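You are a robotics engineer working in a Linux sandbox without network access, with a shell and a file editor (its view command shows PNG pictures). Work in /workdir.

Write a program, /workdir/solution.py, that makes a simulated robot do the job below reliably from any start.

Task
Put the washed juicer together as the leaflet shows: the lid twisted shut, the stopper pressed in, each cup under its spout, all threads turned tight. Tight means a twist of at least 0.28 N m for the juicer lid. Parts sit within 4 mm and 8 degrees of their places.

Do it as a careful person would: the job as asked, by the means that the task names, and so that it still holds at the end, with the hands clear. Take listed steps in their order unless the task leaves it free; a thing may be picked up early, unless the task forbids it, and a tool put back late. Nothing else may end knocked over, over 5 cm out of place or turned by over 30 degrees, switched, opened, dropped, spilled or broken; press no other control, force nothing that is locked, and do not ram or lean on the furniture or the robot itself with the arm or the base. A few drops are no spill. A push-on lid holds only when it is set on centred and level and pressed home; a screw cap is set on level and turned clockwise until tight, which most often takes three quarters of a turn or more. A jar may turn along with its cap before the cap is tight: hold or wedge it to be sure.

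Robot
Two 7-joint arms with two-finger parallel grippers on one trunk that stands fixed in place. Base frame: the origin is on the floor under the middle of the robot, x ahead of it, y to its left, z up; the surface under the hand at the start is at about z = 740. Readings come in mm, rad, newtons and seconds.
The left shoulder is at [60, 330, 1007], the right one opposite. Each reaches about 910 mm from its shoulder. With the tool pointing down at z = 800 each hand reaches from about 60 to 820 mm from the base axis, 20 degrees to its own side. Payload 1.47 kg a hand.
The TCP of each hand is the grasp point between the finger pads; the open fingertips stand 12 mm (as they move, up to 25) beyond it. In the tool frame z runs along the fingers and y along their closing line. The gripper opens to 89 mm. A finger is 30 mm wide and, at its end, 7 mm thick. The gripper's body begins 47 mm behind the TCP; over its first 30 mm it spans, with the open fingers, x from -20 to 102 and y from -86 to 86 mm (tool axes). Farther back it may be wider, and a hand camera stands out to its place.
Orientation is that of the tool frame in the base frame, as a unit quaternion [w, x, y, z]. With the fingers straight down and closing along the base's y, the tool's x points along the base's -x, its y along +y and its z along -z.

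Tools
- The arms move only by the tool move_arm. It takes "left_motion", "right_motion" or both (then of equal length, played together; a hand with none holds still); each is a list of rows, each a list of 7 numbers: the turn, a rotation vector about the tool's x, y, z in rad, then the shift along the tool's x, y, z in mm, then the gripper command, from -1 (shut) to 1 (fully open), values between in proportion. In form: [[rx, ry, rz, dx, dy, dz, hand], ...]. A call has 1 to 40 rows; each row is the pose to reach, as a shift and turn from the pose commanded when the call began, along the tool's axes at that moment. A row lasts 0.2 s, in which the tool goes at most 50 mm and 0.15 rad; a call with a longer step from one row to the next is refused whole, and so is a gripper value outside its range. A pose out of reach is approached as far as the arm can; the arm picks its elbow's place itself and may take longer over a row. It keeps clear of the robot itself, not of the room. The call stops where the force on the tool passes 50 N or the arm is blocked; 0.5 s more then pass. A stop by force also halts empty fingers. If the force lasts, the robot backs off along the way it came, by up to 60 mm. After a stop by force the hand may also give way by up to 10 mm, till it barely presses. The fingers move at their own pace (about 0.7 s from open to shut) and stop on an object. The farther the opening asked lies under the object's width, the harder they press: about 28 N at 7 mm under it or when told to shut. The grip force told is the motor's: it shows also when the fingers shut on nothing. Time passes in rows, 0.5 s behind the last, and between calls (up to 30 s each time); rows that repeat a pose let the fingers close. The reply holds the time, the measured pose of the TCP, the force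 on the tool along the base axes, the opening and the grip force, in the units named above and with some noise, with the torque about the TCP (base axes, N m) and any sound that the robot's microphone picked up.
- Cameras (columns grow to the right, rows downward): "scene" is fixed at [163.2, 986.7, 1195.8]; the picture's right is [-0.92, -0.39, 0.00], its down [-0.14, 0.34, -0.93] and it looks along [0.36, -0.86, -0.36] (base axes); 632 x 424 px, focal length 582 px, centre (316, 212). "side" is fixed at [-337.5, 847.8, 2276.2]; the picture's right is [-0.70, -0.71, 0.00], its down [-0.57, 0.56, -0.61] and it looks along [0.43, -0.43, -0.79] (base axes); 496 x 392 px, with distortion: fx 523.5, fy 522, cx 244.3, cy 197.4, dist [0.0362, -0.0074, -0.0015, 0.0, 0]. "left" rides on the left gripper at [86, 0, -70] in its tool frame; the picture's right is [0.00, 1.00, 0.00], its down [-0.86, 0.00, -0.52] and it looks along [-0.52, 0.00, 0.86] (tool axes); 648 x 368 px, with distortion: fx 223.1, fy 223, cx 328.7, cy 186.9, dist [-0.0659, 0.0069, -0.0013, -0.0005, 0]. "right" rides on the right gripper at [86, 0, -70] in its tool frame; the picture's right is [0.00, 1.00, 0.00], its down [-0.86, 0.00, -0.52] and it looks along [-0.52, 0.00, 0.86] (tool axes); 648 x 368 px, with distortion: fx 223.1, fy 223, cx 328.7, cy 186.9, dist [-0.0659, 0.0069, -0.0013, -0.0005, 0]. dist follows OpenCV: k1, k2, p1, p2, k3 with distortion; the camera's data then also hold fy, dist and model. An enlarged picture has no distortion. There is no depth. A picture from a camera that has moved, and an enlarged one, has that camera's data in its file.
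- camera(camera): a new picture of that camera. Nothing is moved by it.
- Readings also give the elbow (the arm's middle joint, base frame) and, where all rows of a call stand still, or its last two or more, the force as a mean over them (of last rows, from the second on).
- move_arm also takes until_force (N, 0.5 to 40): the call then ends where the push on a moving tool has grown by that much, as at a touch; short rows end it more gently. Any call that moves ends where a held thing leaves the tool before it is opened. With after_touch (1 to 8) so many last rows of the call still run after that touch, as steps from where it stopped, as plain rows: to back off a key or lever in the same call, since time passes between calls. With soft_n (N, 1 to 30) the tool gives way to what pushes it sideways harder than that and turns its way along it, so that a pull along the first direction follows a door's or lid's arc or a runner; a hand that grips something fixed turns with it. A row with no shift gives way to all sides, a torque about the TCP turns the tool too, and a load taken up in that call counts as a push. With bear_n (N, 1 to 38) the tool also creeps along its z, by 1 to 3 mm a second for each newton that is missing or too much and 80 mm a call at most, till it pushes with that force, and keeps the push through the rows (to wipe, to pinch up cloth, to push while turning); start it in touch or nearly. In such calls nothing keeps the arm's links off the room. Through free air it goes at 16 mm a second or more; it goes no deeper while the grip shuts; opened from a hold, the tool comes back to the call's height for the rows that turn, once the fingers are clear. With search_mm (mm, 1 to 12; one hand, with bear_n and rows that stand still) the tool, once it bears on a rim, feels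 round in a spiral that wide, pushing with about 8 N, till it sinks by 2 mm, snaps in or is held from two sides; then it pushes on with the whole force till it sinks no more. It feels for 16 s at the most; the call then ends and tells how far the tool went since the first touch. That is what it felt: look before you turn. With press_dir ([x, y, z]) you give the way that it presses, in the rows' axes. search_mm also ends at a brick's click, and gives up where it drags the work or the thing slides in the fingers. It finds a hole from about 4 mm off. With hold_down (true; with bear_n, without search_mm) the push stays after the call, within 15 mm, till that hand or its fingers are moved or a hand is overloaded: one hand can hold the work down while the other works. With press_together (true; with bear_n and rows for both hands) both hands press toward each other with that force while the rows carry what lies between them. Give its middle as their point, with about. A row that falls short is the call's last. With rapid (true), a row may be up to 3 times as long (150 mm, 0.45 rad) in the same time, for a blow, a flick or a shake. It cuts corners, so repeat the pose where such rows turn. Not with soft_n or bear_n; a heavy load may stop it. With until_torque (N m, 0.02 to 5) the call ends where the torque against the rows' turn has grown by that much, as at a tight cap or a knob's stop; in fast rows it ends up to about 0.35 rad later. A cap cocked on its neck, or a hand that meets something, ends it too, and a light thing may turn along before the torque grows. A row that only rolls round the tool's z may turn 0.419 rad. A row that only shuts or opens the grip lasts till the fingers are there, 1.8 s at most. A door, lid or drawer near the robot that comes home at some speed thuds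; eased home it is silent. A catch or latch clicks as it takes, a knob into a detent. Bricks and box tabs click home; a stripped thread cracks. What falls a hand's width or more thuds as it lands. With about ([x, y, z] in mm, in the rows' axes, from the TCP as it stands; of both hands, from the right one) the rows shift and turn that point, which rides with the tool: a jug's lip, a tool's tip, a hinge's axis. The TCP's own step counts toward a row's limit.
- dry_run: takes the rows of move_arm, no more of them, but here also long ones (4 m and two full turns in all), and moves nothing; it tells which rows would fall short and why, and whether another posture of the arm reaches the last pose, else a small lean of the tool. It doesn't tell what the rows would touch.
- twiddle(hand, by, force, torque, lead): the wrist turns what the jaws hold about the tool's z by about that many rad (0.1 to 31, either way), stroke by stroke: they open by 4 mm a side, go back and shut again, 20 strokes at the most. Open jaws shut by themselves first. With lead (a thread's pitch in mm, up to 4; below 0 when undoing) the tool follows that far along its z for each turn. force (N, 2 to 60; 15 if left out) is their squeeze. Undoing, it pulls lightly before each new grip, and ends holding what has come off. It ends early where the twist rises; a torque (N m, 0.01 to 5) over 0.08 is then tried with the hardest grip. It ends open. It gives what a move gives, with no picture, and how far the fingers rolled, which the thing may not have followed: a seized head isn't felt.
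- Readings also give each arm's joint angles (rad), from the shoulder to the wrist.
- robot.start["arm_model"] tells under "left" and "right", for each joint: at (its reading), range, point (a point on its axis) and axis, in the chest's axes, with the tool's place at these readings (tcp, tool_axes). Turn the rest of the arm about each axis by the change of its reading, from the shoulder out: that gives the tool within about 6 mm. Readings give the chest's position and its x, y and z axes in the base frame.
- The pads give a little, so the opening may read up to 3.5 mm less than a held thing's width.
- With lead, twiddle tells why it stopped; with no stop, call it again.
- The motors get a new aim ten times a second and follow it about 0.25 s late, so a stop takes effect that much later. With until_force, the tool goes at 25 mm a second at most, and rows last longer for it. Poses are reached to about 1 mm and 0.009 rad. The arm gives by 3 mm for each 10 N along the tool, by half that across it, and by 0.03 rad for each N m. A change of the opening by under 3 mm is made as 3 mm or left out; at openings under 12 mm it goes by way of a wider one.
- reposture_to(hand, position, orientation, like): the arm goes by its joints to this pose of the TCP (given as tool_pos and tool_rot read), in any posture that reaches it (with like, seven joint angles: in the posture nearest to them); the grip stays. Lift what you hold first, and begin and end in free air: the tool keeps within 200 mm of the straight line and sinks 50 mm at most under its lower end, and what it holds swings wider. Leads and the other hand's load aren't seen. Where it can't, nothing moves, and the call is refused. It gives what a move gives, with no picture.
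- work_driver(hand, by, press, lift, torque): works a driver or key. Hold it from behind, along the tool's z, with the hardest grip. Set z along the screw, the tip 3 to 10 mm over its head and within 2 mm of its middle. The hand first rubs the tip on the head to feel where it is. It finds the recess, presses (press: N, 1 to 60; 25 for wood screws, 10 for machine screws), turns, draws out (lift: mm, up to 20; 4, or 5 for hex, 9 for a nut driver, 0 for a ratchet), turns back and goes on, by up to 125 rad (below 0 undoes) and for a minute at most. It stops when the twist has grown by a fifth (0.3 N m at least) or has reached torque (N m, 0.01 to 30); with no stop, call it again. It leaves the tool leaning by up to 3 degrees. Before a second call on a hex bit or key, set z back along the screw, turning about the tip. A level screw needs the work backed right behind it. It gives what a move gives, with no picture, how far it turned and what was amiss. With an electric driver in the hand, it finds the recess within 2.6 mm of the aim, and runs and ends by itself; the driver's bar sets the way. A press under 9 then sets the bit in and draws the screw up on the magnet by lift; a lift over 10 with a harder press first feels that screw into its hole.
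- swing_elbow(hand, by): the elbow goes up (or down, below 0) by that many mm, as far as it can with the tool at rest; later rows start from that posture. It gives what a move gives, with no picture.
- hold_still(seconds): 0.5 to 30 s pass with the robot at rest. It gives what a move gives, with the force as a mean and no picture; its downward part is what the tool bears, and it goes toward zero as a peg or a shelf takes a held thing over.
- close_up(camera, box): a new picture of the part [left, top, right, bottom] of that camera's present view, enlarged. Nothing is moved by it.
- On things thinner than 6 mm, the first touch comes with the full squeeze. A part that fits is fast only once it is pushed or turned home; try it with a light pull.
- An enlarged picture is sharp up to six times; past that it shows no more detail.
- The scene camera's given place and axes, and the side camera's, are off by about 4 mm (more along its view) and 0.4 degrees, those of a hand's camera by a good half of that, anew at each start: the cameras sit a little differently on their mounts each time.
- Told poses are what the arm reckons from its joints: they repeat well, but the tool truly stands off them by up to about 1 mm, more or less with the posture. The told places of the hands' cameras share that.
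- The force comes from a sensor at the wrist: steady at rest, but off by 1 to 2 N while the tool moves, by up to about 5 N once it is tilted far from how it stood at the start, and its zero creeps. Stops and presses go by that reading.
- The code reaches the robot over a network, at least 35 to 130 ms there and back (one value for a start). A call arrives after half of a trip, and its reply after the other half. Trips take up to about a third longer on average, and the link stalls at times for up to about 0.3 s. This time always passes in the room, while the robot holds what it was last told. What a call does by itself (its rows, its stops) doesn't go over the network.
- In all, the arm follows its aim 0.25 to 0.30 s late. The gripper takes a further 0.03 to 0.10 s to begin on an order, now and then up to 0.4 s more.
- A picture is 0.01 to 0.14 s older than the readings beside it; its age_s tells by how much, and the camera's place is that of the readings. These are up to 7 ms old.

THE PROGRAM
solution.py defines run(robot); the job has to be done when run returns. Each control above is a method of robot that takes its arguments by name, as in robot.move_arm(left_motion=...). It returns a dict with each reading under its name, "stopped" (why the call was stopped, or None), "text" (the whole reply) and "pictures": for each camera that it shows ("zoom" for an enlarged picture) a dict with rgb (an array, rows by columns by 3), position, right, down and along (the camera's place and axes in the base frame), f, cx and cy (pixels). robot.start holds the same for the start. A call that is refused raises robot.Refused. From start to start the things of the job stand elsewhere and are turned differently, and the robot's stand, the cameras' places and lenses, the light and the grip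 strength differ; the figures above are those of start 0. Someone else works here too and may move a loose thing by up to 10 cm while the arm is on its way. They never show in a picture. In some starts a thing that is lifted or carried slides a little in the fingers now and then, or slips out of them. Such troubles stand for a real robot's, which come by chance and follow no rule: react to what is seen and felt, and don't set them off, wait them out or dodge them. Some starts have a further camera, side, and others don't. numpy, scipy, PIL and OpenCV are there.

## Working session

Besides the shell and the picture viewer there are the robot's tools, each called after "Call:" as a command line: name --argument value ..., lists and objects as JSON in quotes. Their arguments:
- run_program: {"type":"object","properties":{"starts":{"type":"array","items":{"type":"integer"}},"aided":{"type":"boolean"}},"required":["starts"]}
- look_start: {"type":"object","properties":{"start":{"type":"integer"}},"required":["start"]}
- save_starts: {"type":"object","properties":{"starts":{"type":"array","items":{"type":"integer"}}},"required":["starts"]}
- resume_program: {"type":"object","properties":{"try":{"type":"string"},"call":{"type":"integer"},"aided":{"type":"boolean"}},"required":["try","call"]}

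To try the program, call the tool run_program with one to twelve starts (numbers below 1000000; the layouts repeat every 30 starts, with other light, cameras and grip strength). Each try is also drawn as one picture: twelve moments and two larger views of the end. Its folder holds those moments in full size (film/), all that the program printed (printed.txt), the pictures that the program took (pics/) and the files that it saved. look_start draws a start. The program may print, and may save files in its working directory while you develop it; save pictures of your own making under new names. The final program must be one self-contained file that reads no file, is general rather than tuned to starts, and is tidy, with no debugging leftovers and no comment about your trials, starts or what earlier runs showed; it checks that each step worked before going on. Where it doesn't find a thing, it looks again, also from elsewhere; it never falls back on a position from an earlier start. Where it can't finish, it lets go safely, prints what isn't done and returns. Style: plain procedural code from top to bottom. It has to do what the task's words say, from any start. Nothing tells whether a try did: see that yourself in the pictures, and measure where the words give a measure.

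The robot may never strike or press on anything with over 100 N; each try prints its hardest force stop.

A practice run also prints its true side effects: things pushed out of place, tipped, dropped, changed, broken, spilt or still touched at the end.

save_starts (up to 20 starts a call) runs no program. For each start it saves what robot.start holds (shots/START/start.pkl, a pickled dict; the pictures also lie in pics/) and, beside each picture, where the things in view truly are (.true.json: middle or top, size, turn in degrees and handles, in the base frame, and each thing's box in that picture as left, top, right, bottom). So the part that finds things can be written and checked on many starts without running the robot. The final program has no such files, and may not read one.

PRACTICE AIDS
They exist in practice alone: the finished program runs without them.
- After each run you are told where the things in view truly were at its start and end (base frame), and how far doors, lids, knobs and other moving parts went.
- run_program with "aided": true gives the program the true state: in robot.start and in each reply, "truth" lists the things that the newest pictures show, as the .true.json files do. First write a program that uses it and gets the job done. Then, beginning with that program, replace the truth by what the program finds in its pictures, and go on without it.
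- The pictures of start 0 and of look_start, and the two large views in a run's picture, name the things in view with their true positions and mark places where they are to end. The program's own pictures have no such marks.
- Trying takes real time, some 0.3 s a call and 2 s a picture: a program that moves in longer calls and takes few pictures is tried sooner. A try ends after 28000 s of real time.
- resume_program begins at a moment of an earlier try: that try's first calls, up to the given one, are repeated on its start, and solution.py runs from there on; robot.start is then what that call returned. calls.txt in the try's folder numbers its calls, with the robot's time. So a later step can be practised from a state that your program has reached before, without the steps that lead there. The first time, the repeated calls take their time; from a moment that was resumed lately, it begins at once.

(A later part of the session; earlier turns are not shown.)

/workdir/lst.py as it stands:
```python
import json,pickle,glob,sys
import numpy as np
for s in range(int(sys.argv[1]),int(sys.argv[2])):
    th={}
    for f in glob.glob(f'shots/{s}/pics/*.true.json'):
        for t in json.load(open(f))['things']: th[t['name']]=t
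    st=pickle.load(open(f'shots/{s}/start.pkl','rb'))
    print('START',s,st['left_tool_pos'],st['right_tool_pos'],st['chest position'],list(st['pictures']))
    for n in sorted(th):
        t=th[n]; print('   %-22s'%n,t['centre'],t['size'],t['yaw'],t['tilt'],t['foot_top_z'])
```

View /workdir/m.png

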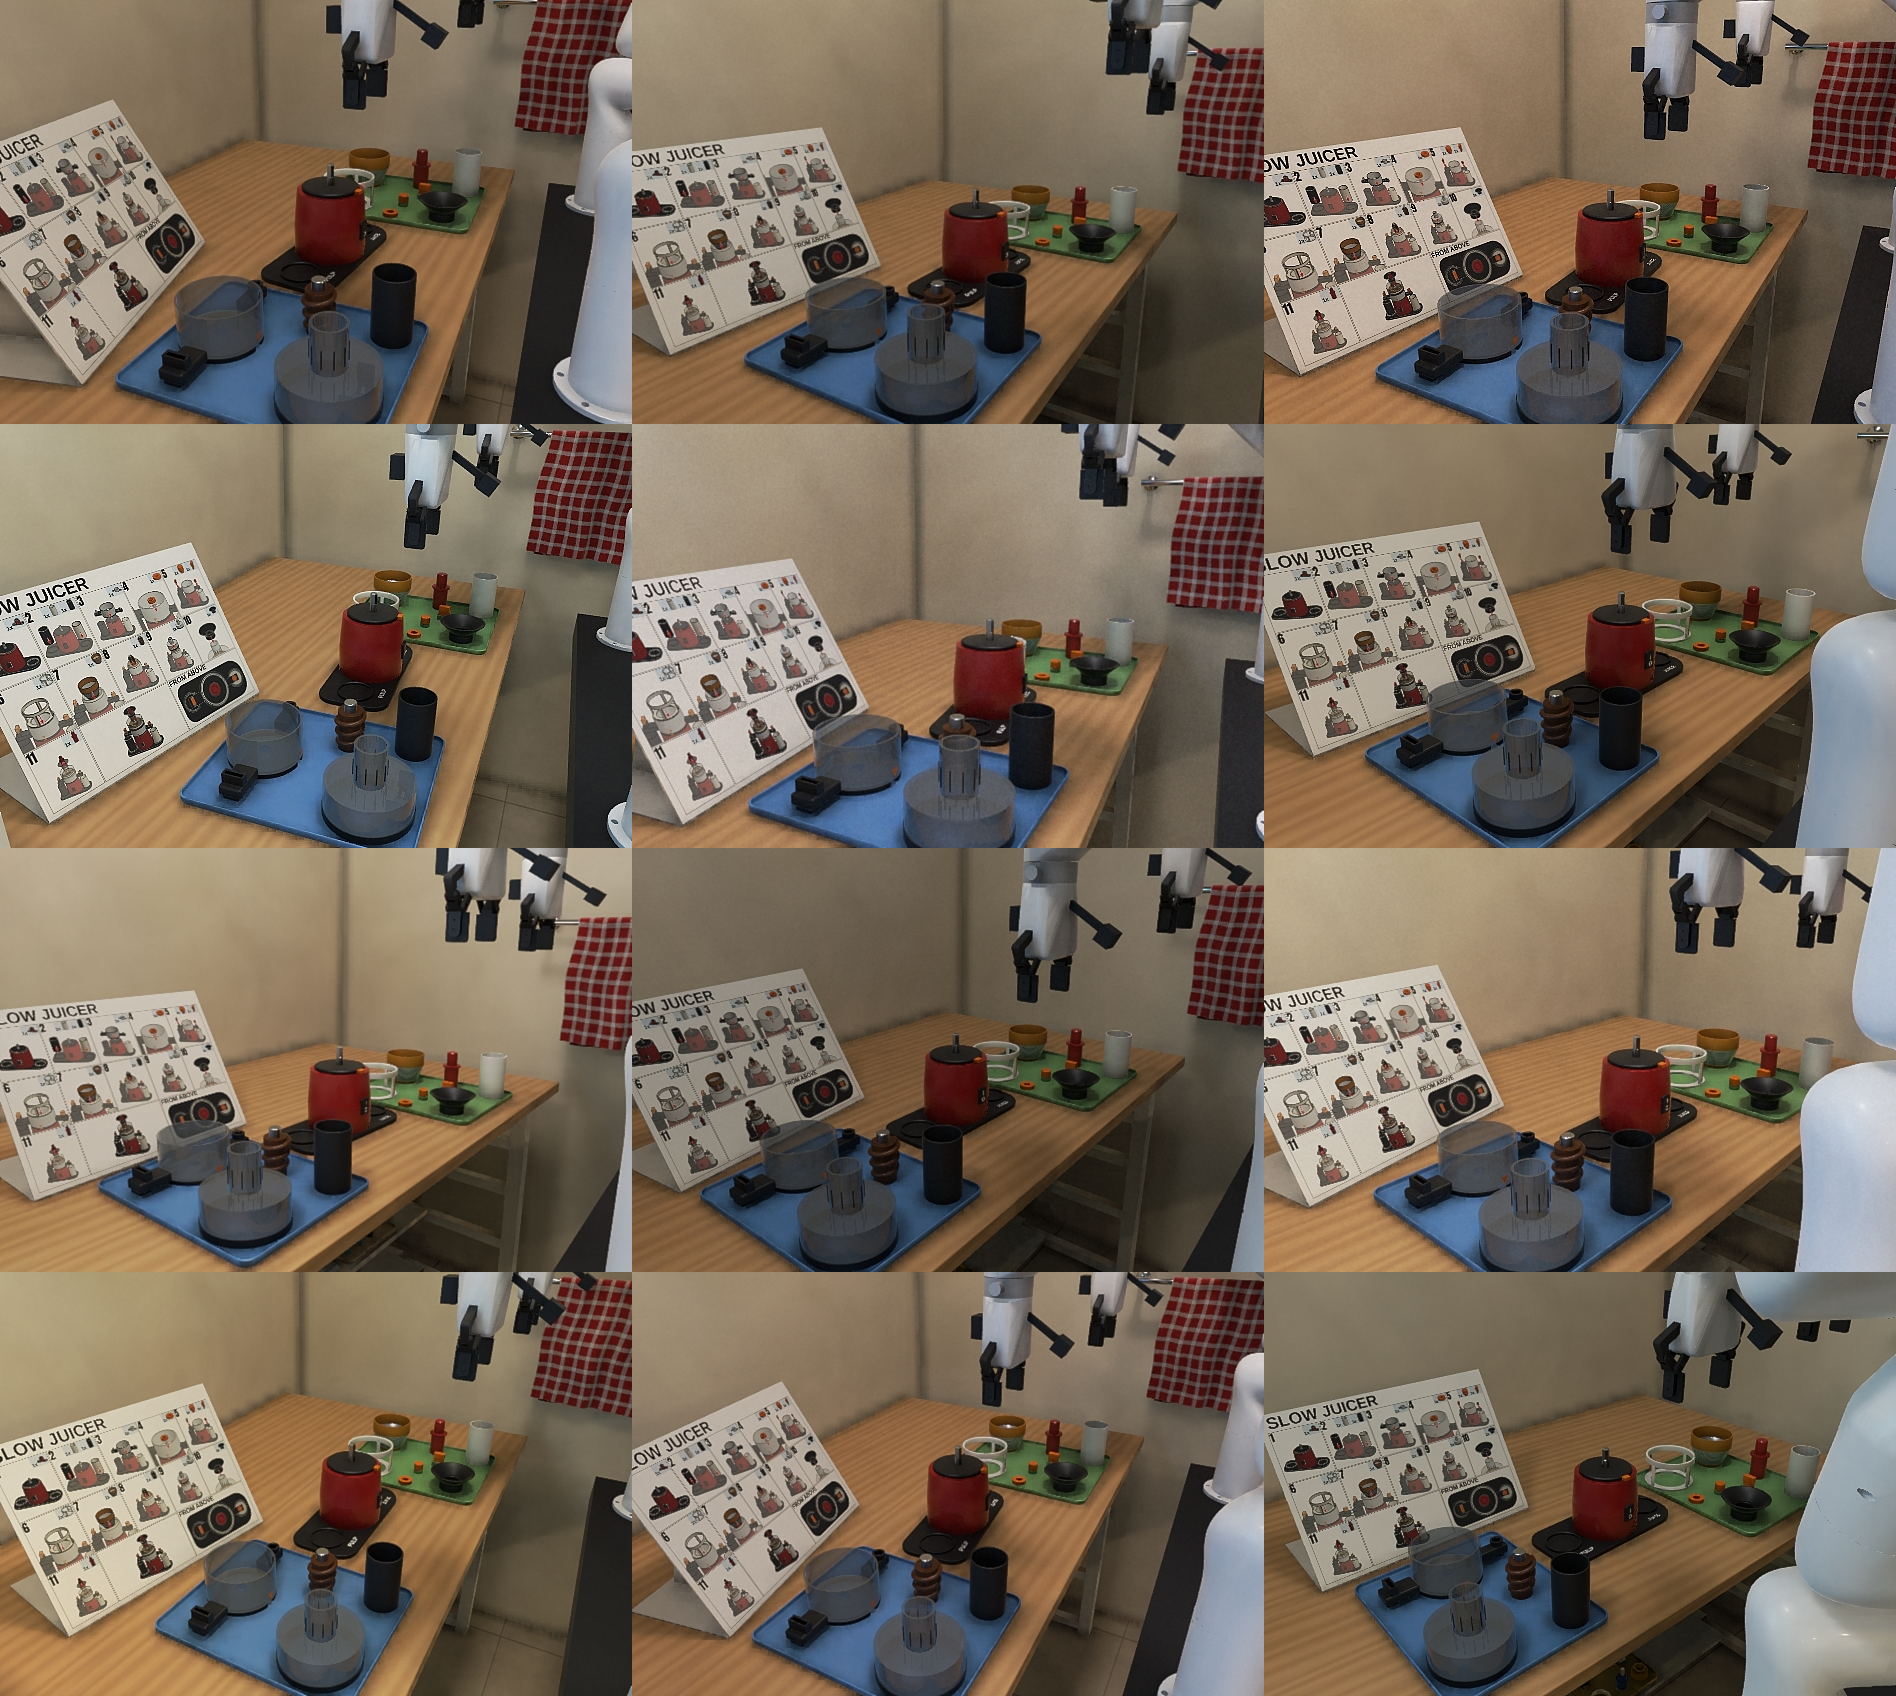

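```bash
cd /workdir; cat > solution.py <<'E'
import numpy as np
from PIL import Image
def run(robot):
    boxes=[(0,90,130,177),(90,90,220,177),(0,150,130,237),(100,140,250,240),(0,200,150,300),(0,90,270,330),(260,160,400,300),(370,140,570,280),(110,240,270,380),(160,240,360,420)]
    for i,b in enumerate(boxes):
        r=robot.close_up(camera='scene',box=list(b))
        print(r['text'])
        p=r['pictures']['zoom']
        print(p['rgb'].shape,{k:v for k,v in p.items() if k!='rgb'})
E
```

```text
(no output)
```

Call:
run_program --starts '[15]' --aided true

```text
start 15: the program ran to its end; ended at 1 s after 10 calls; force stops 0; side effects: none; picture: runs/003_start15/film.png
truly, at the start (base frame, mm): juicer motor middle [605.0, 63.0, 825.0], turned -88.0 degrees; black pulp cup middle [440.0, 282.0, 794.0], turned -89.0 degrees; white juice cup middle [436.0, -350.0, 794.0], turned -90.0 degrees; juicing bowl middle [651.0, 376.0, 777.0], turned -89.0 degrees; orange shaft seal middle [556.0, -155.0, 748.0], turned -90.0 degrees; white wiper cage middle [658.0, -182.0, 776.0], turned -90.0 degrees; juicer strainer middle [661.0, -330.0, 782.0], turned -90.0 degrees; brown auger middle [538.0, 305.0, 784.0], turned -89.0 degrees; black hopper middle [455.0, -180.0, 765.0], turned -90.0 degrees; red pusher middle [540.0, -350.0, 790.0], turned -90.0 degrees; orange pulp gate middle [513.0, -277.0, 762.0], turned -90.0 degrees; juicer lid middle [468.0, 437.0, 798.0], turned -89.0 degrees; orange juice stopper middle [546.0, -220.0, 757.0], turned -90.0 degrees; green tray middle [558.0, -255.0, 748.0], turned -90.0 degrees
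truly, at the end (base frame, mm): juicer motor middle [605.0, 63.0, 825.0], turned -88.0 degrees; black pulp cup middle [440.0, 282.0, 794.0], turned -89.0 degrees; white juice cup middle [436.0, -350.0, 794.0], turned -90.0 degrees; juicing bowl middle [651.0, 376.0, 777.0], turned -89.0 degrees; orange shaft seal middle [556.0, -155.0, 748.0], turned -90.0 degrees; white wiper cage middle [658.0, -182.0, 776.0], turned -90.0 degrees; juicer strainer middle [661.0, -330.0, 782.0], turned -90.0 degrees; brown auger middle [538.0, 305.0, 784.0], turned -89.0 degrees; black hopper middle [455.0, -180.0, 765.0], turned -90.0 degrees; red pusher middle [540.0, -350.0, 790.0], turned -90.0 degrees; orange pulp gate middle [513.0, -277.0, 762.0], turned -90.0 degrees; juicer lid middle [468.0, 437.0, 798.0], turned -89.0 degrees; orange juice stopper middle [546.0, -220.0, 757.0], turned -90.0 degrees; green tray middle [558.0, -255.0, 748.0], turned -90.0 degrees
0.765,  0.   ]), 'down': array([-0.3466,  0.2917, -0.8915]), 'along': array([ 0.682 , -0.5741, -0.453 ]), 'f': 2753.7, 'cx': 1098.7, 'cy': 593.6, 'age_s': 0.023}
4.86 times; it has an f, cx and cy of its own
(424, 632, 3) {'position': array([ -87.5,  703.9, 1316.7]), 'right': array([-0.644, -0.765,  0.   ]), 'down': array([-0.3466,  0.2917, -0.8915]), 'along': array([ 0.682 , -0.5741, -0.453 ]), 'f': 2753.7, 'cx': 1536.2, 'cy': 301.9, 'age_s': 0.024}
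4.21 times; it has an f, cx and cy of its own
(424, 632, 3) {'position': array([ -87.5,  703.9, 1316.7]), 'right': array([-0.644, -0.765,  0.   ]), 'down': array([-0.3466,  0.2917, -0.8915]), 'along': array([ 0.682 , -0.5741, -0.453 ]), 'f': 2386.5, 'cx': 910.1, 'cy': 304.7, 'age_s': 0.044}
4.21 times; it has an f, cx and cy of its own
(424, 632, 3) {'position': array([ -87.5,  703.9, 1316.7]), 'right': array([-0.644, -0.765,  0.   ]), 'down': array([-0.3466,  0.2917, -0.8915]), 'along': array([ 0.682 , -0.5741, -0.453 ]), 'f': 2386.5, 'cx': 1331.4, 'cy': 51.9, 'age_s': 0.044}
1.77 times; it has an f, cx and cy of its own
(424, 632, 3) {'position': array([ -87.5,  703.9, 1316.7]), 'right': array([-0.644, -0.765,  0.   ]), 'down': array([-0.3466,  0.2917, -0.8915]), 'along': array([ 0.682 , -0.5741, -0.453 ]), 'f': 1000.7, 'cx': 558.3, 'cy': 215.5, 'age_s': 0.044}
3.03 times; it has an f, cx and cy of its own
(424, 632, 3) {'position': array([ -87.5,  703.9, 1316.7]), 'right': array([-0.644, -0.765,  0.   ]), 'down': array([-0.3466,  0.2917, -0.8915]), 'along': array([ 0.682 , -0.5741, -0.453 ]), 'f': 1715.4, 'cx': 273.6, 'cy': 157.5, 'age_s': 0.041}
3.03 times; it has an f, cx and cy of its own
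(424, 632, 3) {'position': array([ -87.5,  703.9, 1316.7]), 'right': array([-0.644, -0.765,  0.   ]), 'down': array([-0.3466,  0.2917, -0.8915]), 'along': array([ 0.682 , -0.5741, -0.453 ]), 'f': 1715.4, 'cx': -150.4, 'cy': 218.1, 'age_s': 0.041}
3.03 times; it has an f, cx and cy of its own
(424, 632, 3) {'position': array([ -87.5,  703.9, 1316.7]), 'right': array([-0.644, -0.765,  0.   ]), 'down': array([-0.3466,  0.2917, -0.8915]), 'along': array([ 0.682 , -0.5741, -0.453 ]), 'f': 1715.4, 'cx': 697.6, 'cy': -84.8, 'age_s': 0.041}
2.36 times; it has an f, cx and cy of its own
(424, 632, 3) {'position': array([ -87.5,  703.9, 1316.7]), 'right': array([-0.644, -0.765,  0.   ]), 'down': array([-0.3466,  0.2917, -0.8915]), 'along': array([ 0.682 , -0.5741, -0.453 ]), 'f': 1334.2, 'cx': 447.9, 'cy': -66.0, 'age_s': 0.031}
```

```bash
cd /workdir; ls runs/003_start15 runs/003_start15/*; cat runs/003_start15/calls.txt; cat > mont.py <<'E'
import sys
from PIL import Image, ImageDraw
out=sys.argv[1]; nc=int(sys.argv[2]); fs=sys.argv[3:]
ims=[Image.open(f).convert('RGB') for f in fs]
w=max(i.width for i in ims); h=max(i.height for i in ims)
im=Image.new('RGB',(w*nc,h*((len(ims)+nc-1)//nc)))
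for k,i in enumerate(ims):
    im.paste(i,((k%nc)*w,(k//nc)*h))
    ImageDraw.Draw(im).text(((k%nc)*w+3,(k//nc)*h+3),fs[k].split('/')[-1],fill=(255,255,0))
im.save(out)
E
python3 mont.py m.png 2 $(ls runs/003_start15/pics/*zoom*.png | head -6);python3 mont.py m2.png 2 $(ls runs/003_start15/pics/*zoom*.png | tail -4)
```

```text
runs/003_start15/calls.txt
runs/003_start15/film.png
runs/003_start15/printed.txt
runs/003_start15/solution.py

runs/003_start15:
calls.txt
film
film.png
pics
printed.txt
solution.py

runs/003_start15/film:
00_0s.png
01_0s.png
02_0s.png
03_0s.png
04_0s.png
05_0s.png
06_1s.png
07_1s.png
08_1s.png
09_1s.png
10_1s.png
11_1s.png

runs/003_start15/pics:
000_left.json
000_left.png
000_right.json
000_right.png
000_scene.json
000_scene.png
000_side.json
000_side.png
001_zoom.json
001_zoom.png
002_zoom.json
002_zoom.png
003_zoom.json
003_zoom.png
004_zoom.json
004_zoom.png
005_zoom.json
005_zoom.png
006_zoom.json
006_zoom.png
007_zoom.json
007_zoom.png
008_zoom.json
008_zoom.png
009_zoom.json
009_zoom.png
010_zoom.json
010_zoom.png
1 0.1 s close_up
2 0.2 s close_up
3 0.3 s close_up
4 0.4 s close_up
5 0.5 s close_up
6 0.6 s close_up
7 0.8 s close_up
8 0.9 s close_up
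9 1.0 s close_up
10 1.1 s close_up
```

View /workdir/m.png

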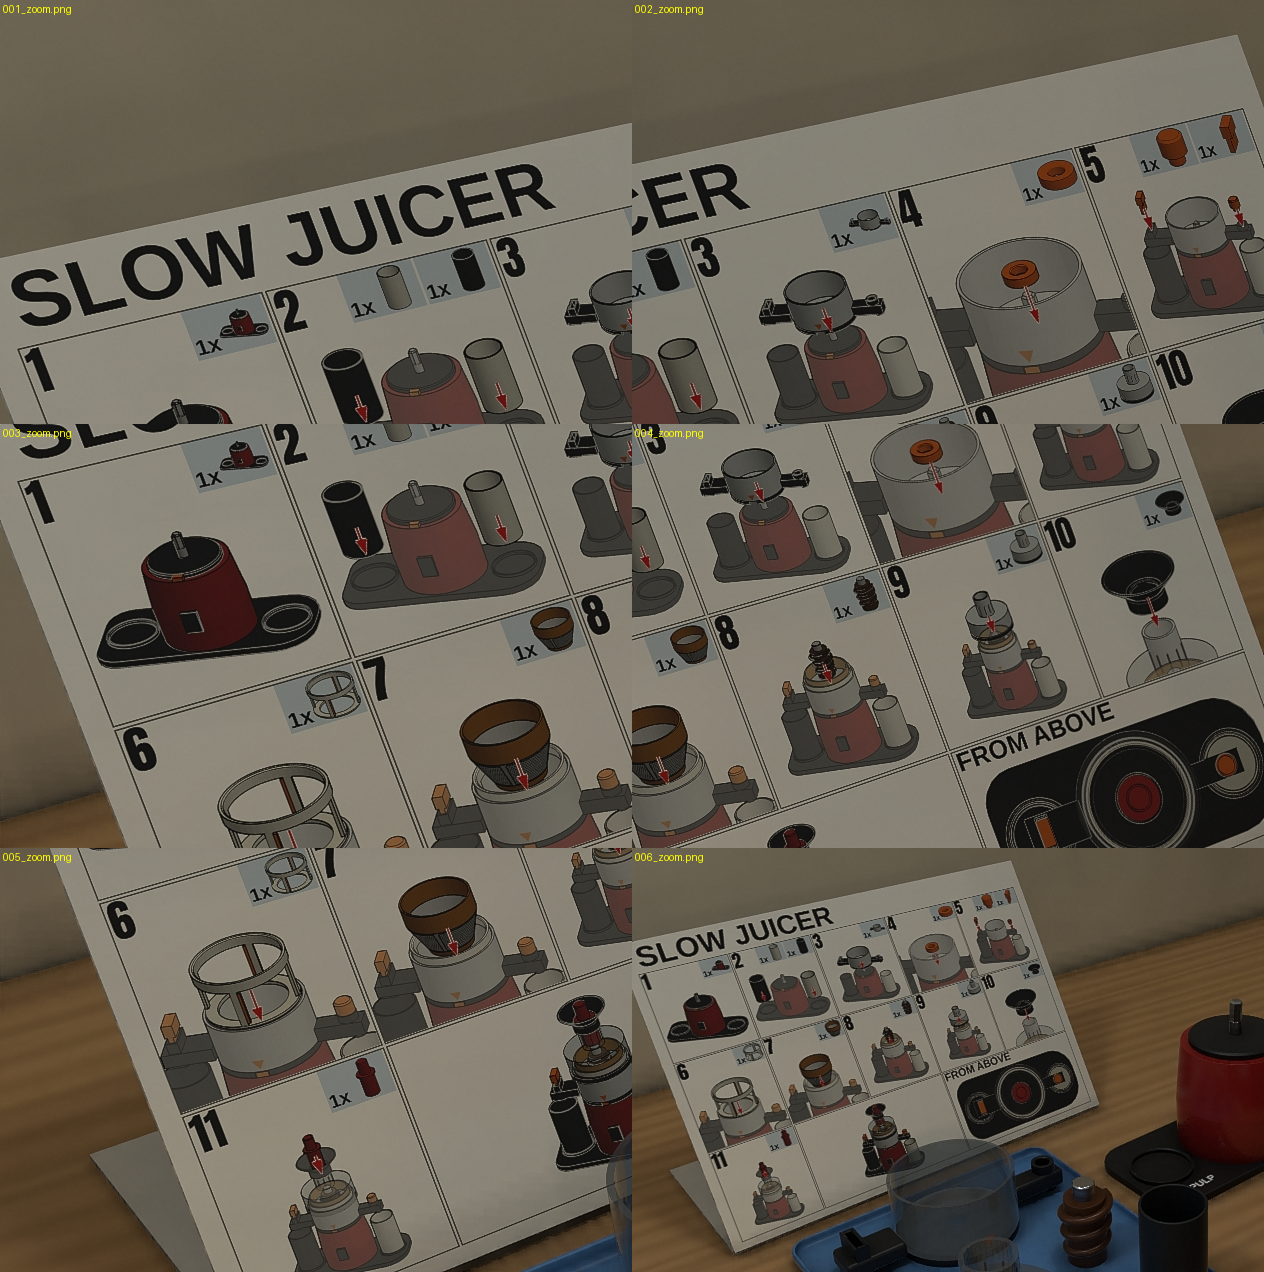

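View /workdir/m2.png

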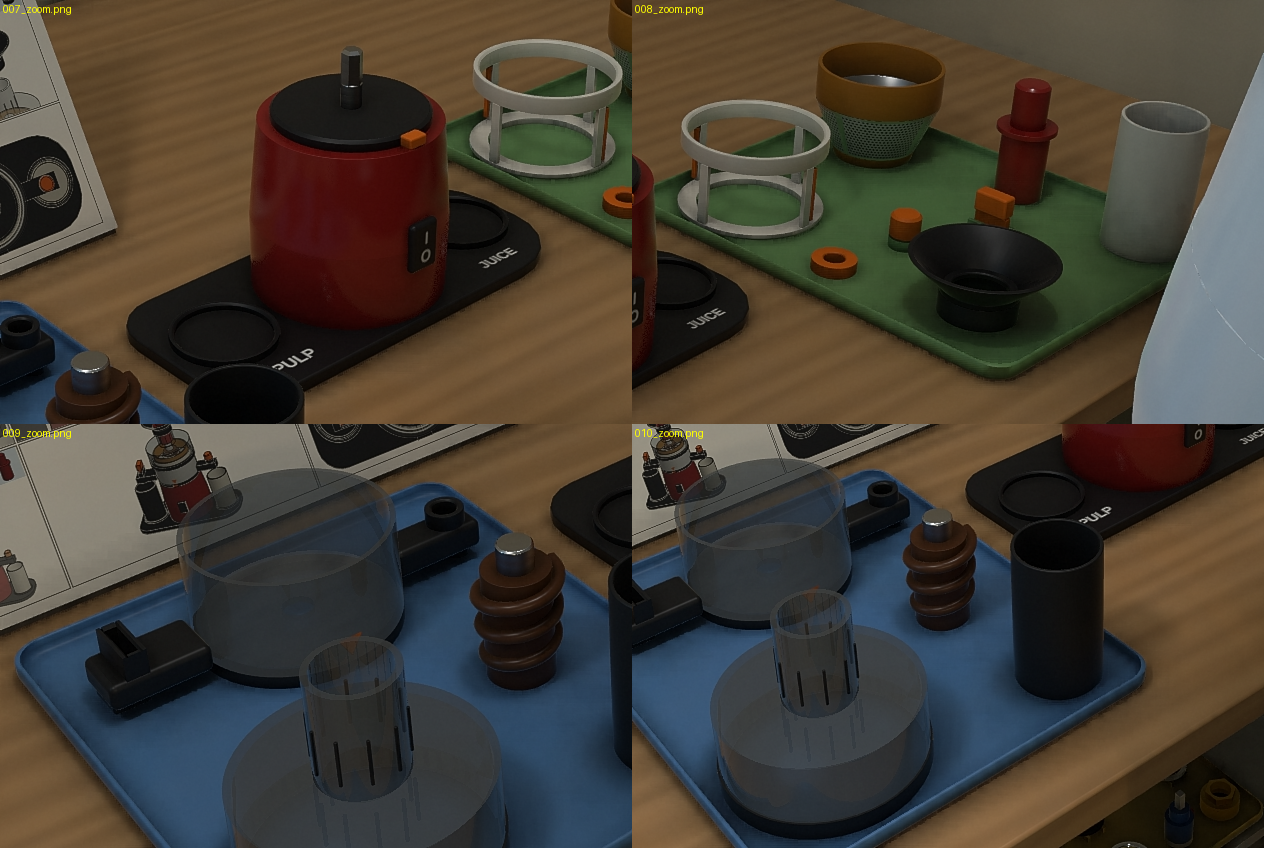

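```bash
cd /workdir; cat > solution.py <<'E'
import numpy as np, time, os, pickle
from scipy.spatial.transform import Rotation as Rot
def pose(r,h):
    q=r[h+'_tool_rot']; return np.array(r[h+'_tool_pos'],float), Rot.from_quat([q[1],q[2],q[3],q[0]]).as_matrix()
def ori(yaw,tilt):
    # camera on the far side
    R0=np.array([[1,0,0],[0,-1,0],[0,0,-1.]])
    return Rot.from_euler('z',yaw,degrees=True).as_matrix()@Rot.from_euler('y',-tilt,degrees=True).as_matrix()@R0
def run(robot):
    print(os.getcwd(), os.listdir('.'), os.path.exists('/workdir/lst.py'))
    print(robot.start.keys()); print(robot.start['truth'])
    print([a for a in dir(robot) if not a.startswith('_')])
    r=robot.start
    t=time.time()
    r=robot.move_arm(left_motion=[[0,0,0,0,0,-10*i,1] for i in range(1,4)])
    print(time.time()-t, r.keys(), r['text'], r['pictures'].keys(), type(r['pictures']))
    t=time.time()
    r=robot.hold_still(seconds=0.5)
    print(time.time()-t, r.keys(), r['text'])
    t=time.time()
    r=robot.camera(camera='left')
    print(time.time()-t, r.keys(), r['text'])
    t=time.time()
    r=robot.close_up(camera='left',box=[200,100,400,250])
    print(time.time()-t, r.keys(), r['text'])
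    t=time.time()
    r=robot.dry_run(left_motion=[[0,0,0,-400,0,0,1]])
    print(time.time()-t, r.keys(), r['text'])
    t=time.time()
    r=robot.move_arm(left_motion=[[0,0,0.4*i,0,0,0,1] for i in range(1,9)])
    print(time.time()-t, r['text'])
    r=robot.move_arm(right_motion=[[0,0,-0.4*i,0,0,0,1] for i in range(1,9)])
    print(time.time()-t, r['text'])
E
```

```text
(no output)
```

Call:
run_program --starts '[0]' --aided true

```text
start 0: the program ran to its end; ended at 6 s after 7 calls; force stops 0; side effects: tea towel is still touched; picture: runs/004_start0/film.png
truly, at the start (base frame, mm): juicer motor middle [506.0, 110.0, 825.0], turned -96.0 degrees; black pulp cup middle [330.0, 325.0, 794.0], turned -90.0 degrees; white juice cup middle [336.0, -300.0, 794.0], turned -90.0 degrees; juicing bowl middle [542.0, 417.0, 777.0], turned -90.0 degrees; orange shaft seal middle [456.0, -105.0, 748.0], turned -90.0 degrees; white wiper cage middle [558.0, -132.0, 776.0], turned -90.0 degrees; juicer strainer middle [561.0, -280.0, 782.0], turned -90.0 degrees; brown auger middle [428.0, 347.0, 784.0], turned -90.0 degrees; black hopper middle [355.0, -130.0, 765.0], turned -90.0 degrees; red pusher middle [440.0, -300.0, 790.0], turned -90.0 degrees; orange pulp gate middle [413.0, -227.0, 762.0], turned -90.0 degrees; juicer lid middle [360.0, 480.0, 798.0], turned -90.0 degrees; orange juice stopper middle [446.0, -170.0, 757.0], turned -90.0 degrees; blue tray middle [450.0, 417.0, 746.0], turned -90.0 degrees; green tray middle [458.0, -205.0, 748.0], turned -90.0 degrees
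truly, at the end (base frame, mm): juicer motor middle [506.0, 110.0, 825.0], turned -96.0 degrees; black pulp cup middle [330.0, 325.0, 794.0], turned -90.0 degrees; white juice cup middle [336.0, -300.0, 794.0], turned -90.0 degrees; juicing bowl middle [542.0, 417.0, 777.0], turned -90.0 degrees; orange shaft seal middle [456.0, -105.0, 748.0], turned -90.0 degrees; white wiper cage middle [558.0, -132.0, 776.0], turned -90.0 degrees; juicer strainer middle [561.0, -280.0, 782.0], turned -90.0 degrees; brown auger middle [428.0, 347.0, 784.0], turned -90.0 degrees; black hopper middle [355.0, -130.0, 765.0], turned -90.0 degrees; red pusher middle [440.0, -300.0, 790.0], turned -90.0 degrees; orange pulp gate middle [413.0, -227.0, 762.0], turned -90.0 degrees; juicer lid middle [360.0, 480.0, 798.0], turned -90.0 degrees; orange juice stopper middle [446.0, -170.0, 757.0], turned -90.0 degrees; blue tray middle [450.0, 417.0, 746.0], turned -90.0 degrees; green tray middle [458.0, -205.0, 748.0], turned -90.0 degrees
.0]
chest position: [0.1, 0.1, 1006.9]
chest axes: [[1.0, 0.0, 0.0], [0.0, 1.0, 0.0], [0.0, 0.0, 1.0]]
0.8249232769012451 dict_keys(['stopped', 'text', 'taken', 'truth', 'pictures']) taken
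0.8306057453155518 dict_keys(['stopped', 'text', '2.41 times; it has an f, cx and cy of its own', 'truth', 'pictures']) 2.41 times; it has an f, cx and cy of its own
0.6302313804626465 dict_keys(['stopped', 'text', 'left hand would fall short', 'truth', 'pictures']) left hand would fall short: row 1 (row 1: the arm is stretched; short by 130.0 mm and 0.0 rad; no clear posture reaches the last pose from here)
1.86551833152771 time: 4.8
left_tool_pos: [418.6, 196.7, 1077.3]
left_tool_rot: [0.002, 0.687, 0.727, -0.002]
left_force: [0.0, -0.6, -0.1]
left_ft_torque: [0.09, -0.01, 0.0]
left_opening: 88.8
left_grasp_force: 0.1
left_joint angles: [2.822, -1.74, -0.424, 1.868, -1.326, 2.704, -3.06]
left_elbow: [349.1, 402.1, 1005.0]
left hand out of reach, approached as far as the arm can: row 4 (row 4: the arm would meet the robot's body; short by 0.0 mm and 0.087 rad)
right_tool_pos: [342.1, -190.7, 1129.3]
right_tool_rot: [0.0, 0.0, 1.0, 0.0]
right_force: [0.4, -0.5, -0.4]
right_ft_torque: [0.07, 0.06, 0.0]
right_opening: 88.8
right_grasp_force: 0.0
right_joint angles: [1.126, -0.604, -0.436, 2.051, -0.244, 1.646, -2.403]
right_elbow: [25.0, -454.2, 1275.0]
left joints allow a turn about the tool's z of: [0.0, -6.283]
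chest position: [0.2, -0.1, 1006.9]
chest axes: [[1.0, -0.0004, 0.0], [0.0004, 1.0, 0.0001], [0.0, -0.0001, 1.0]]
8.362496137619019 time: 6.2
left_tool_pos: [419.0, 197.7, 1078.0]
left_tool_rot: [0.002, 0.686, 0.727, 0.001]
left_force: [0.0, -0.3, 0.1]
left_ft_torque: [0.04, 0.0, 0.0]
left_opening: 88.8
left_grasp_force: 0.0
left_joint angles: [2.82, -1.735, -0.428, 1.866, -1.326, 2.705, -3.061]
left_elbow: [349.0, 403.2, 1006.1]
right_tool_pos: [342.5, -192.3, 1132.3]
right_tool_rot: [0.002, -0.468, 0.884, -0.008]
right_force: [0.1, 0.0, -0.2]
right_ft_torque: [-0.02, 0.02, 0.0]
right_opening: 88.8
right_grasp_force: 0.0
right_joint angles: [1.674, -0.829, -0.679, 2.016, -0.511, 1.805, -3.067]
right_elbow: [111.9, -513.9, 1235.2]
right joints allow a turn about the tool's z of: [6.283, -0.873]
the right forearm leant on something, up to 70 N
chest position: [0.1, 0.6, 1006.9]
chest axes: [[1.0, 0.0001, 0.0], [-0.0001, 1.0, -0.0006], [0.0, 0.0006, 1.0]]
stops so far: 1
stopped in row 4 (right hand): the arm was blocked; the commanded pose is now the measured one
```

```bash
cd /workdir; d=$(ls -d runs/* | tail -1); cat $d/printed.txt | cut -c1-700; ls $d/pics
```

```text
/workdir/runs/004_start0 ['.link', 'solution.py', 'printed.txt', 'pics'] True
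dict_keys(['stopped', 'text', 'time', 'left_tool_pos', 'left_tool_rot', 'left_force', 'left_ft_torque', 'left_opening', 'left_grasp_force', 'left_joint angles', 'left_elbow', 'right_tool_pos', 'right_tool_rot', 'right_force', 'right_ft_torque', 'right_opening', 'right_grasp_force', 'right_joint angles', 'right_elbow', 'chest position', 'chest axes', 'truth', 'pictures', 'arm_model'])
[{'name': 'juicer motor', 'centre': [506.0, 110.0, 825.0], 'size': [290.0, 132.0, 170.0], 'yaw': -96.0, 'tilt': 0, 'foot_top_z': [740.0, 910.0]}, {'name': 'black pulp cup', 'centre': [330.0, 325.0, 794.0], 'size': [58.0, 58.0, 100.0], 'yaw': -90.0, 'tilt': 0, 'foot_top_z': [744.0, 844.0]}, {'name': 'white juice cup', 'centre': [336.0, -300.0, 794.0], 'size': [58.0, 58.0, 100.0], 'yaw': -90.0, 'tilt': 0, 'foot_top_z': [744.0, 844.0]}, {'name': 'juicing bowl', 'centre': [542.0, 417.0, 777.0], 'size': [230.0, 115.0, 66.0], 'yaw': -90.0, 'tilt': 0, 'foot_top_z': [744.0, 810.0]}, {'name': 'orange shaft seal', 'centre': [456.0, -105.0, 748.0], 'size': [30.0, 32.0, 9.0], 'yaw': -90.0, 'tilt': 0, 'f
['Refused', 'start']
0.893883466720581 dict_keys(['stopped', 'text', 'time', 'left_tool_pos', 'left_tool_rot', 'left_force', 'left_ft_torque', 'left_opening', 'left_grasp_force', 'left_joint angles', 'left_elbow', 'right_tool_pos', 'right_tool_rot', 'right_force', 'right_ft_torque', 'right_opening', 'right_grasp_force', 'right_joint angles', 'right_elbow', "left joints allow a turn about the tool's z of", 'chest position', 'chest axes', 'truth', 'pictures']) time: 1.3
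left_tool_pos: [418.6, 198.9, 1078.3]
left_tool_rot: [0.001, -0.001, 1.0, 0.0]
left_force: [0.3, -0.5, -0.4]
left_ft_torque: [0.06, 0.04, -0.01]
left_opening: 88.8
left_grasp_force: 0.0
left_joint angles: [0.67, -0.342, -0.264, 2.053, -0.089, 1.419, -2.705]
left_elbow: [28.9, 372.0, 1300.1]
right_tool_pos: [342.0, -190.5, 1129.3]
right_tool_rot: [0.0, -0.001, 1.0, 0.0]
right_force: [0.2, -0.1, -0.1]
right_ft_torque: [0.01, 0.02, 0.0]
right_opening: 88.8
right_grasp_force: 0.1
right_joint angles: [1.126, -0.604, -0.436, 2.051, -0.244, 1.646, -2.403]
right_elbow: [25.0, -454.2, 1275.0]
left joints allow a turn about the tool's z of: [0.349, -6.283]
chest position: [0.1, 0.1, 1006.9]
chest axes: [[1.0, 0.0, 0.0], [0.0, 1.0, 0.0], [0.0, 0.0, 1.0]] dict_keys([]) <class 'dict'>
0.6064445972442627 dict_keys(['stopped', 'text', 'time', 'left_tool_pos', 'left_tool_rot', 'left_force', 'left_mean force', 'left_ft_torque', 'left_opening', 'left_grasp_force', 'left_joint angles', 'left_elbow', 'right_tool_pos', 'right_tool_rot', 'right_force', 'right_mean force', 'right_ft_torque', 'right_opening', 'right_grasp_force', 'right_joint angles', 'right_elbow', 'chest position', 'chest axes', 'truth', 'pictures']) time: 2.4
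left_tool_pos: [418.7, 199.0, 1078.1]
left_tool_rot: [0.0, -0.001, 1.0, 0.0]
left_force: [0.3, -0.1, -0.1]
left_mean force: [0.19, -0.21, -0.06]
left_ft_torque: [0.01, 0.05, -0.01]
left_opening: 88.8
left_grasp_force: 0.0
left_joint angles: [0.67, -0.342, -0.264, 2.053, -0.089, 1.419, -2.705]
left_elbow: [28.9, 372.0, 1300.1]
right_tool_pos: [341.9, -190.5, 1129.3]
right_tool_rot: [0.0, -0.001, 1.0, 0.0]
right_force: [0.0, -0.1, 0.0]
right_mean force: [0.06, 0.01, -0.09]
right_ft_torque: [0.01, 0.0, 0.0]
right_opening: 88.8
right_grasp_force: 0.1
right_joint angles: [1.126, -0.604, -0.436, 2.051, -0.244, 1.646, -2.403]
right_elbow: [25.0, -454.2, 1275.0]
chest position: [0.1, 0.1, 1006.9]
chest axes: [[1.0, 0.0, 0.0], [0.0, 1.0, 0.0], [0.0, 0.0, 1.0]]
0.8249232769012451 dict_keys(['stopped', 'text', 'taken', 'truth', 'pictures']) taken
0.8306057453155518 dict_keys(['stopped', 'text', '2.41 times; it has an f, cx and cy of its own', 'truth', 'pictures']) 2.41 times; it has an f, cx and cy of its own
0.6302313804626465 dict_keys(['stopped', 'text', 'left hand would fall short', 'truth', 'pictures']) left hand would fall short: row 1 (row 1: the arm is stretched; short by 130.0 mm and 0.0 rad; no clear posture reaches the last pose from here)
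1.86551833152771 time: 4.8
left_tool_pos: [418.6, 196.7, 1077.3]
left_tool_rot: [0.002, 0.687, 0.727, -0.002]
left_force: [0.0, -0.6, -0.1]
left_ft_torque: [0.09, -0.01, 0.0]
left_opening: 88.8
left_grasp_force: 0.1
left_joint angles: [2.822, -1.74, -0.424, 1.868, -1.326, 2.704, -3.06]
left_elbow: [349.1, 402.1, 1005.0]
left hand out of reach, approached as far as the arm can: row 4 (row 4: the arm would meet the robot's body; short by 0.0 mm and 0.087 rad)
right_tool_pos: [342.1, -190.7, 1129.3]
right_tool_rot: [0.0, 0.0, 1.0, 0.0]
right_force: [0.4, -0.5, -0.4]
right_ft_torque: [0.07, 0.06, 0.0]
right_opening: 88.8
right_grasp_force: 0.0
right_joint angles: [1.126, -0.604, -0.436, 2.051, -0.244, 1.646, -2.403]
right_elbow: [25.0, -454.2, 1275.0]
left joints allow a turn about the tool's z of: [0.0, -6.283]
chest position: [0.2, -0.1, 1006.9]
chest axes: [[1.0, -0.0004, 0.0], [0.0004, 1.0, 0.0001], [0.0, -0.0001, 1.0]]
8.362496137619019 time: 6.2
left_tool_pos: [419.0, 197.7, 1078.0]
left_tool_rot: [0.002, 0.686, 0.727, 0.001]
left_force: [0.0, -0.3, 0.1]
left_ft_torque: [0.04, 0.0, 0.0]
left_opening: 88.8
left_grasp_force: 0.0
left_joint angles: [2.82, -1.735, -0.428, 1.866, -1.326, 2.705, -3.061]
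left_elbow: [349.0, 403.2, 1006.1]
right_tool_pos: [342.5, -192.3, 1132.3]
right_tool_rot: [0.002, -0.468, 0.884, -0.008]
right_force: [0.1, 0.0, -0.2]
right_ft_torque: [-0.02, 0.02, 0.0]
right_opening: 88.8
right_grasp_force: 0.0
right_joint angles: [1.674, -0.829, -0.679, 2.016, -0.511, 1.805, -3.067]
right_elbow: [111.9, -513.9, 1235.2]
right joints allow a turn about the tool's z of: [6.283, -0.873]
the right forearm leant on something, up to 70 N
chest position: [0.1, 0.6, 1006.9]
chest axes: [[1.0, 0.0001, 0.0], [-0.0001, 1.0, -0.0006], [0.0, 0.0006, 1.0]]
stops so far: 1
stopped in row 4 (right hand): the arm was blocked; the commanded pose is now the measured one
000_left.json
000_left.png
000_right.json
000_right.png
000_scene.json
000_scene.png
000_side.json
000_side.png
003_left.json
003_left.png
004_zoom.json
004_zoom.png
```

View /workdir/runs/004_start0/film.png

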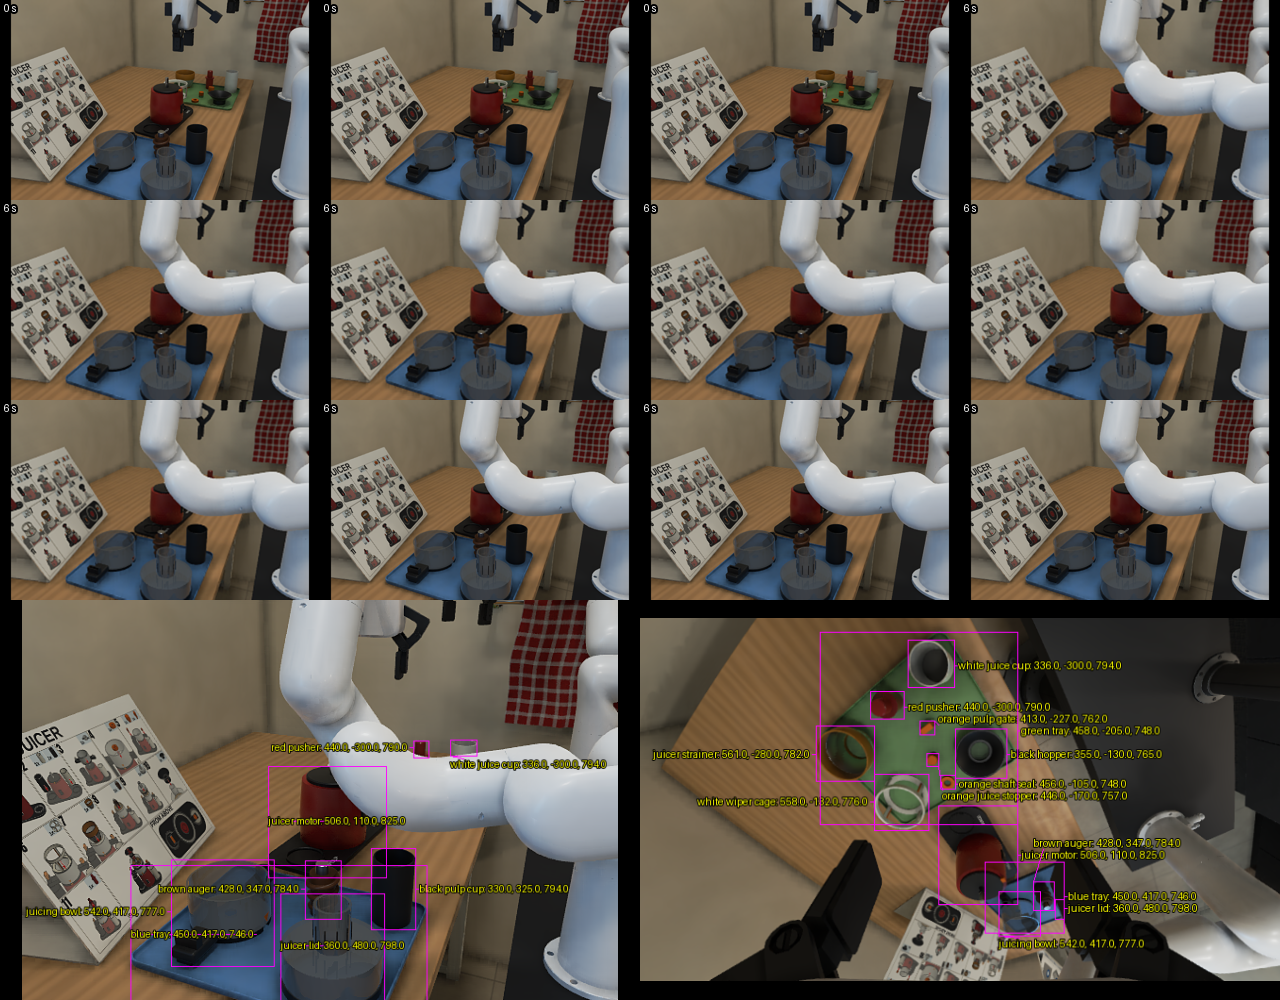

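```bash
cd /workdir; python3 mont.py m.png 4 $(for s in 0 1 9 11 12 17 22 24 28 3 13 15; do echo shots/$s/pics/000_side.png; done); python3 - <<'E'
import json,glob
for s in (9,11,12):
    th={}
    for f in glob.glob(f'shots/{s}/pics/*.true.json'):
        for t in json.load(open(f))['things']: th[t['name']]=t
    for n,t in th.items():
        if not any(k in n for k in ('orange','juic','cup','tray','auger','hopper','pusher','cage')): print(s,t)
E
```

```text
11 {'name': 'tea towel', 'centre': [200.0, -575.0, 999.0], 'corners': [[-3.0, -563.0, 833.0], [-10.0, -585.0, 1014.0], [399.0, -588.0, 965.0], [415.0, -560.0, 1027.0]], 'top_z': 1163.0, 'own_corners': [[415.0, -569.0, 847.0], [-3.0, -563.0, 833.0], [-12.0, -582.0, 852.0], [395.0, -591.0, 835.0]], 'lies_open': 0.06}
12 {'name': 'tea towel', 'centre': [100.0, -725.0, 999.0], 'corners': [[-103.0, -713.0, 833.0], [-110.0, -735.0, 1014.0], [299.0, -738.0, 965.0], [315.0, -710.0, 1027.0]], 'top_z': 1163.0, 'own_corners': [[315.0, -719.0, 847.0], [-103.0, -713.0, 833.0], [-112.0, -732.0, 852.0], [295.0, -741.0, 835.0]], 'lies_open': 0.06}
```

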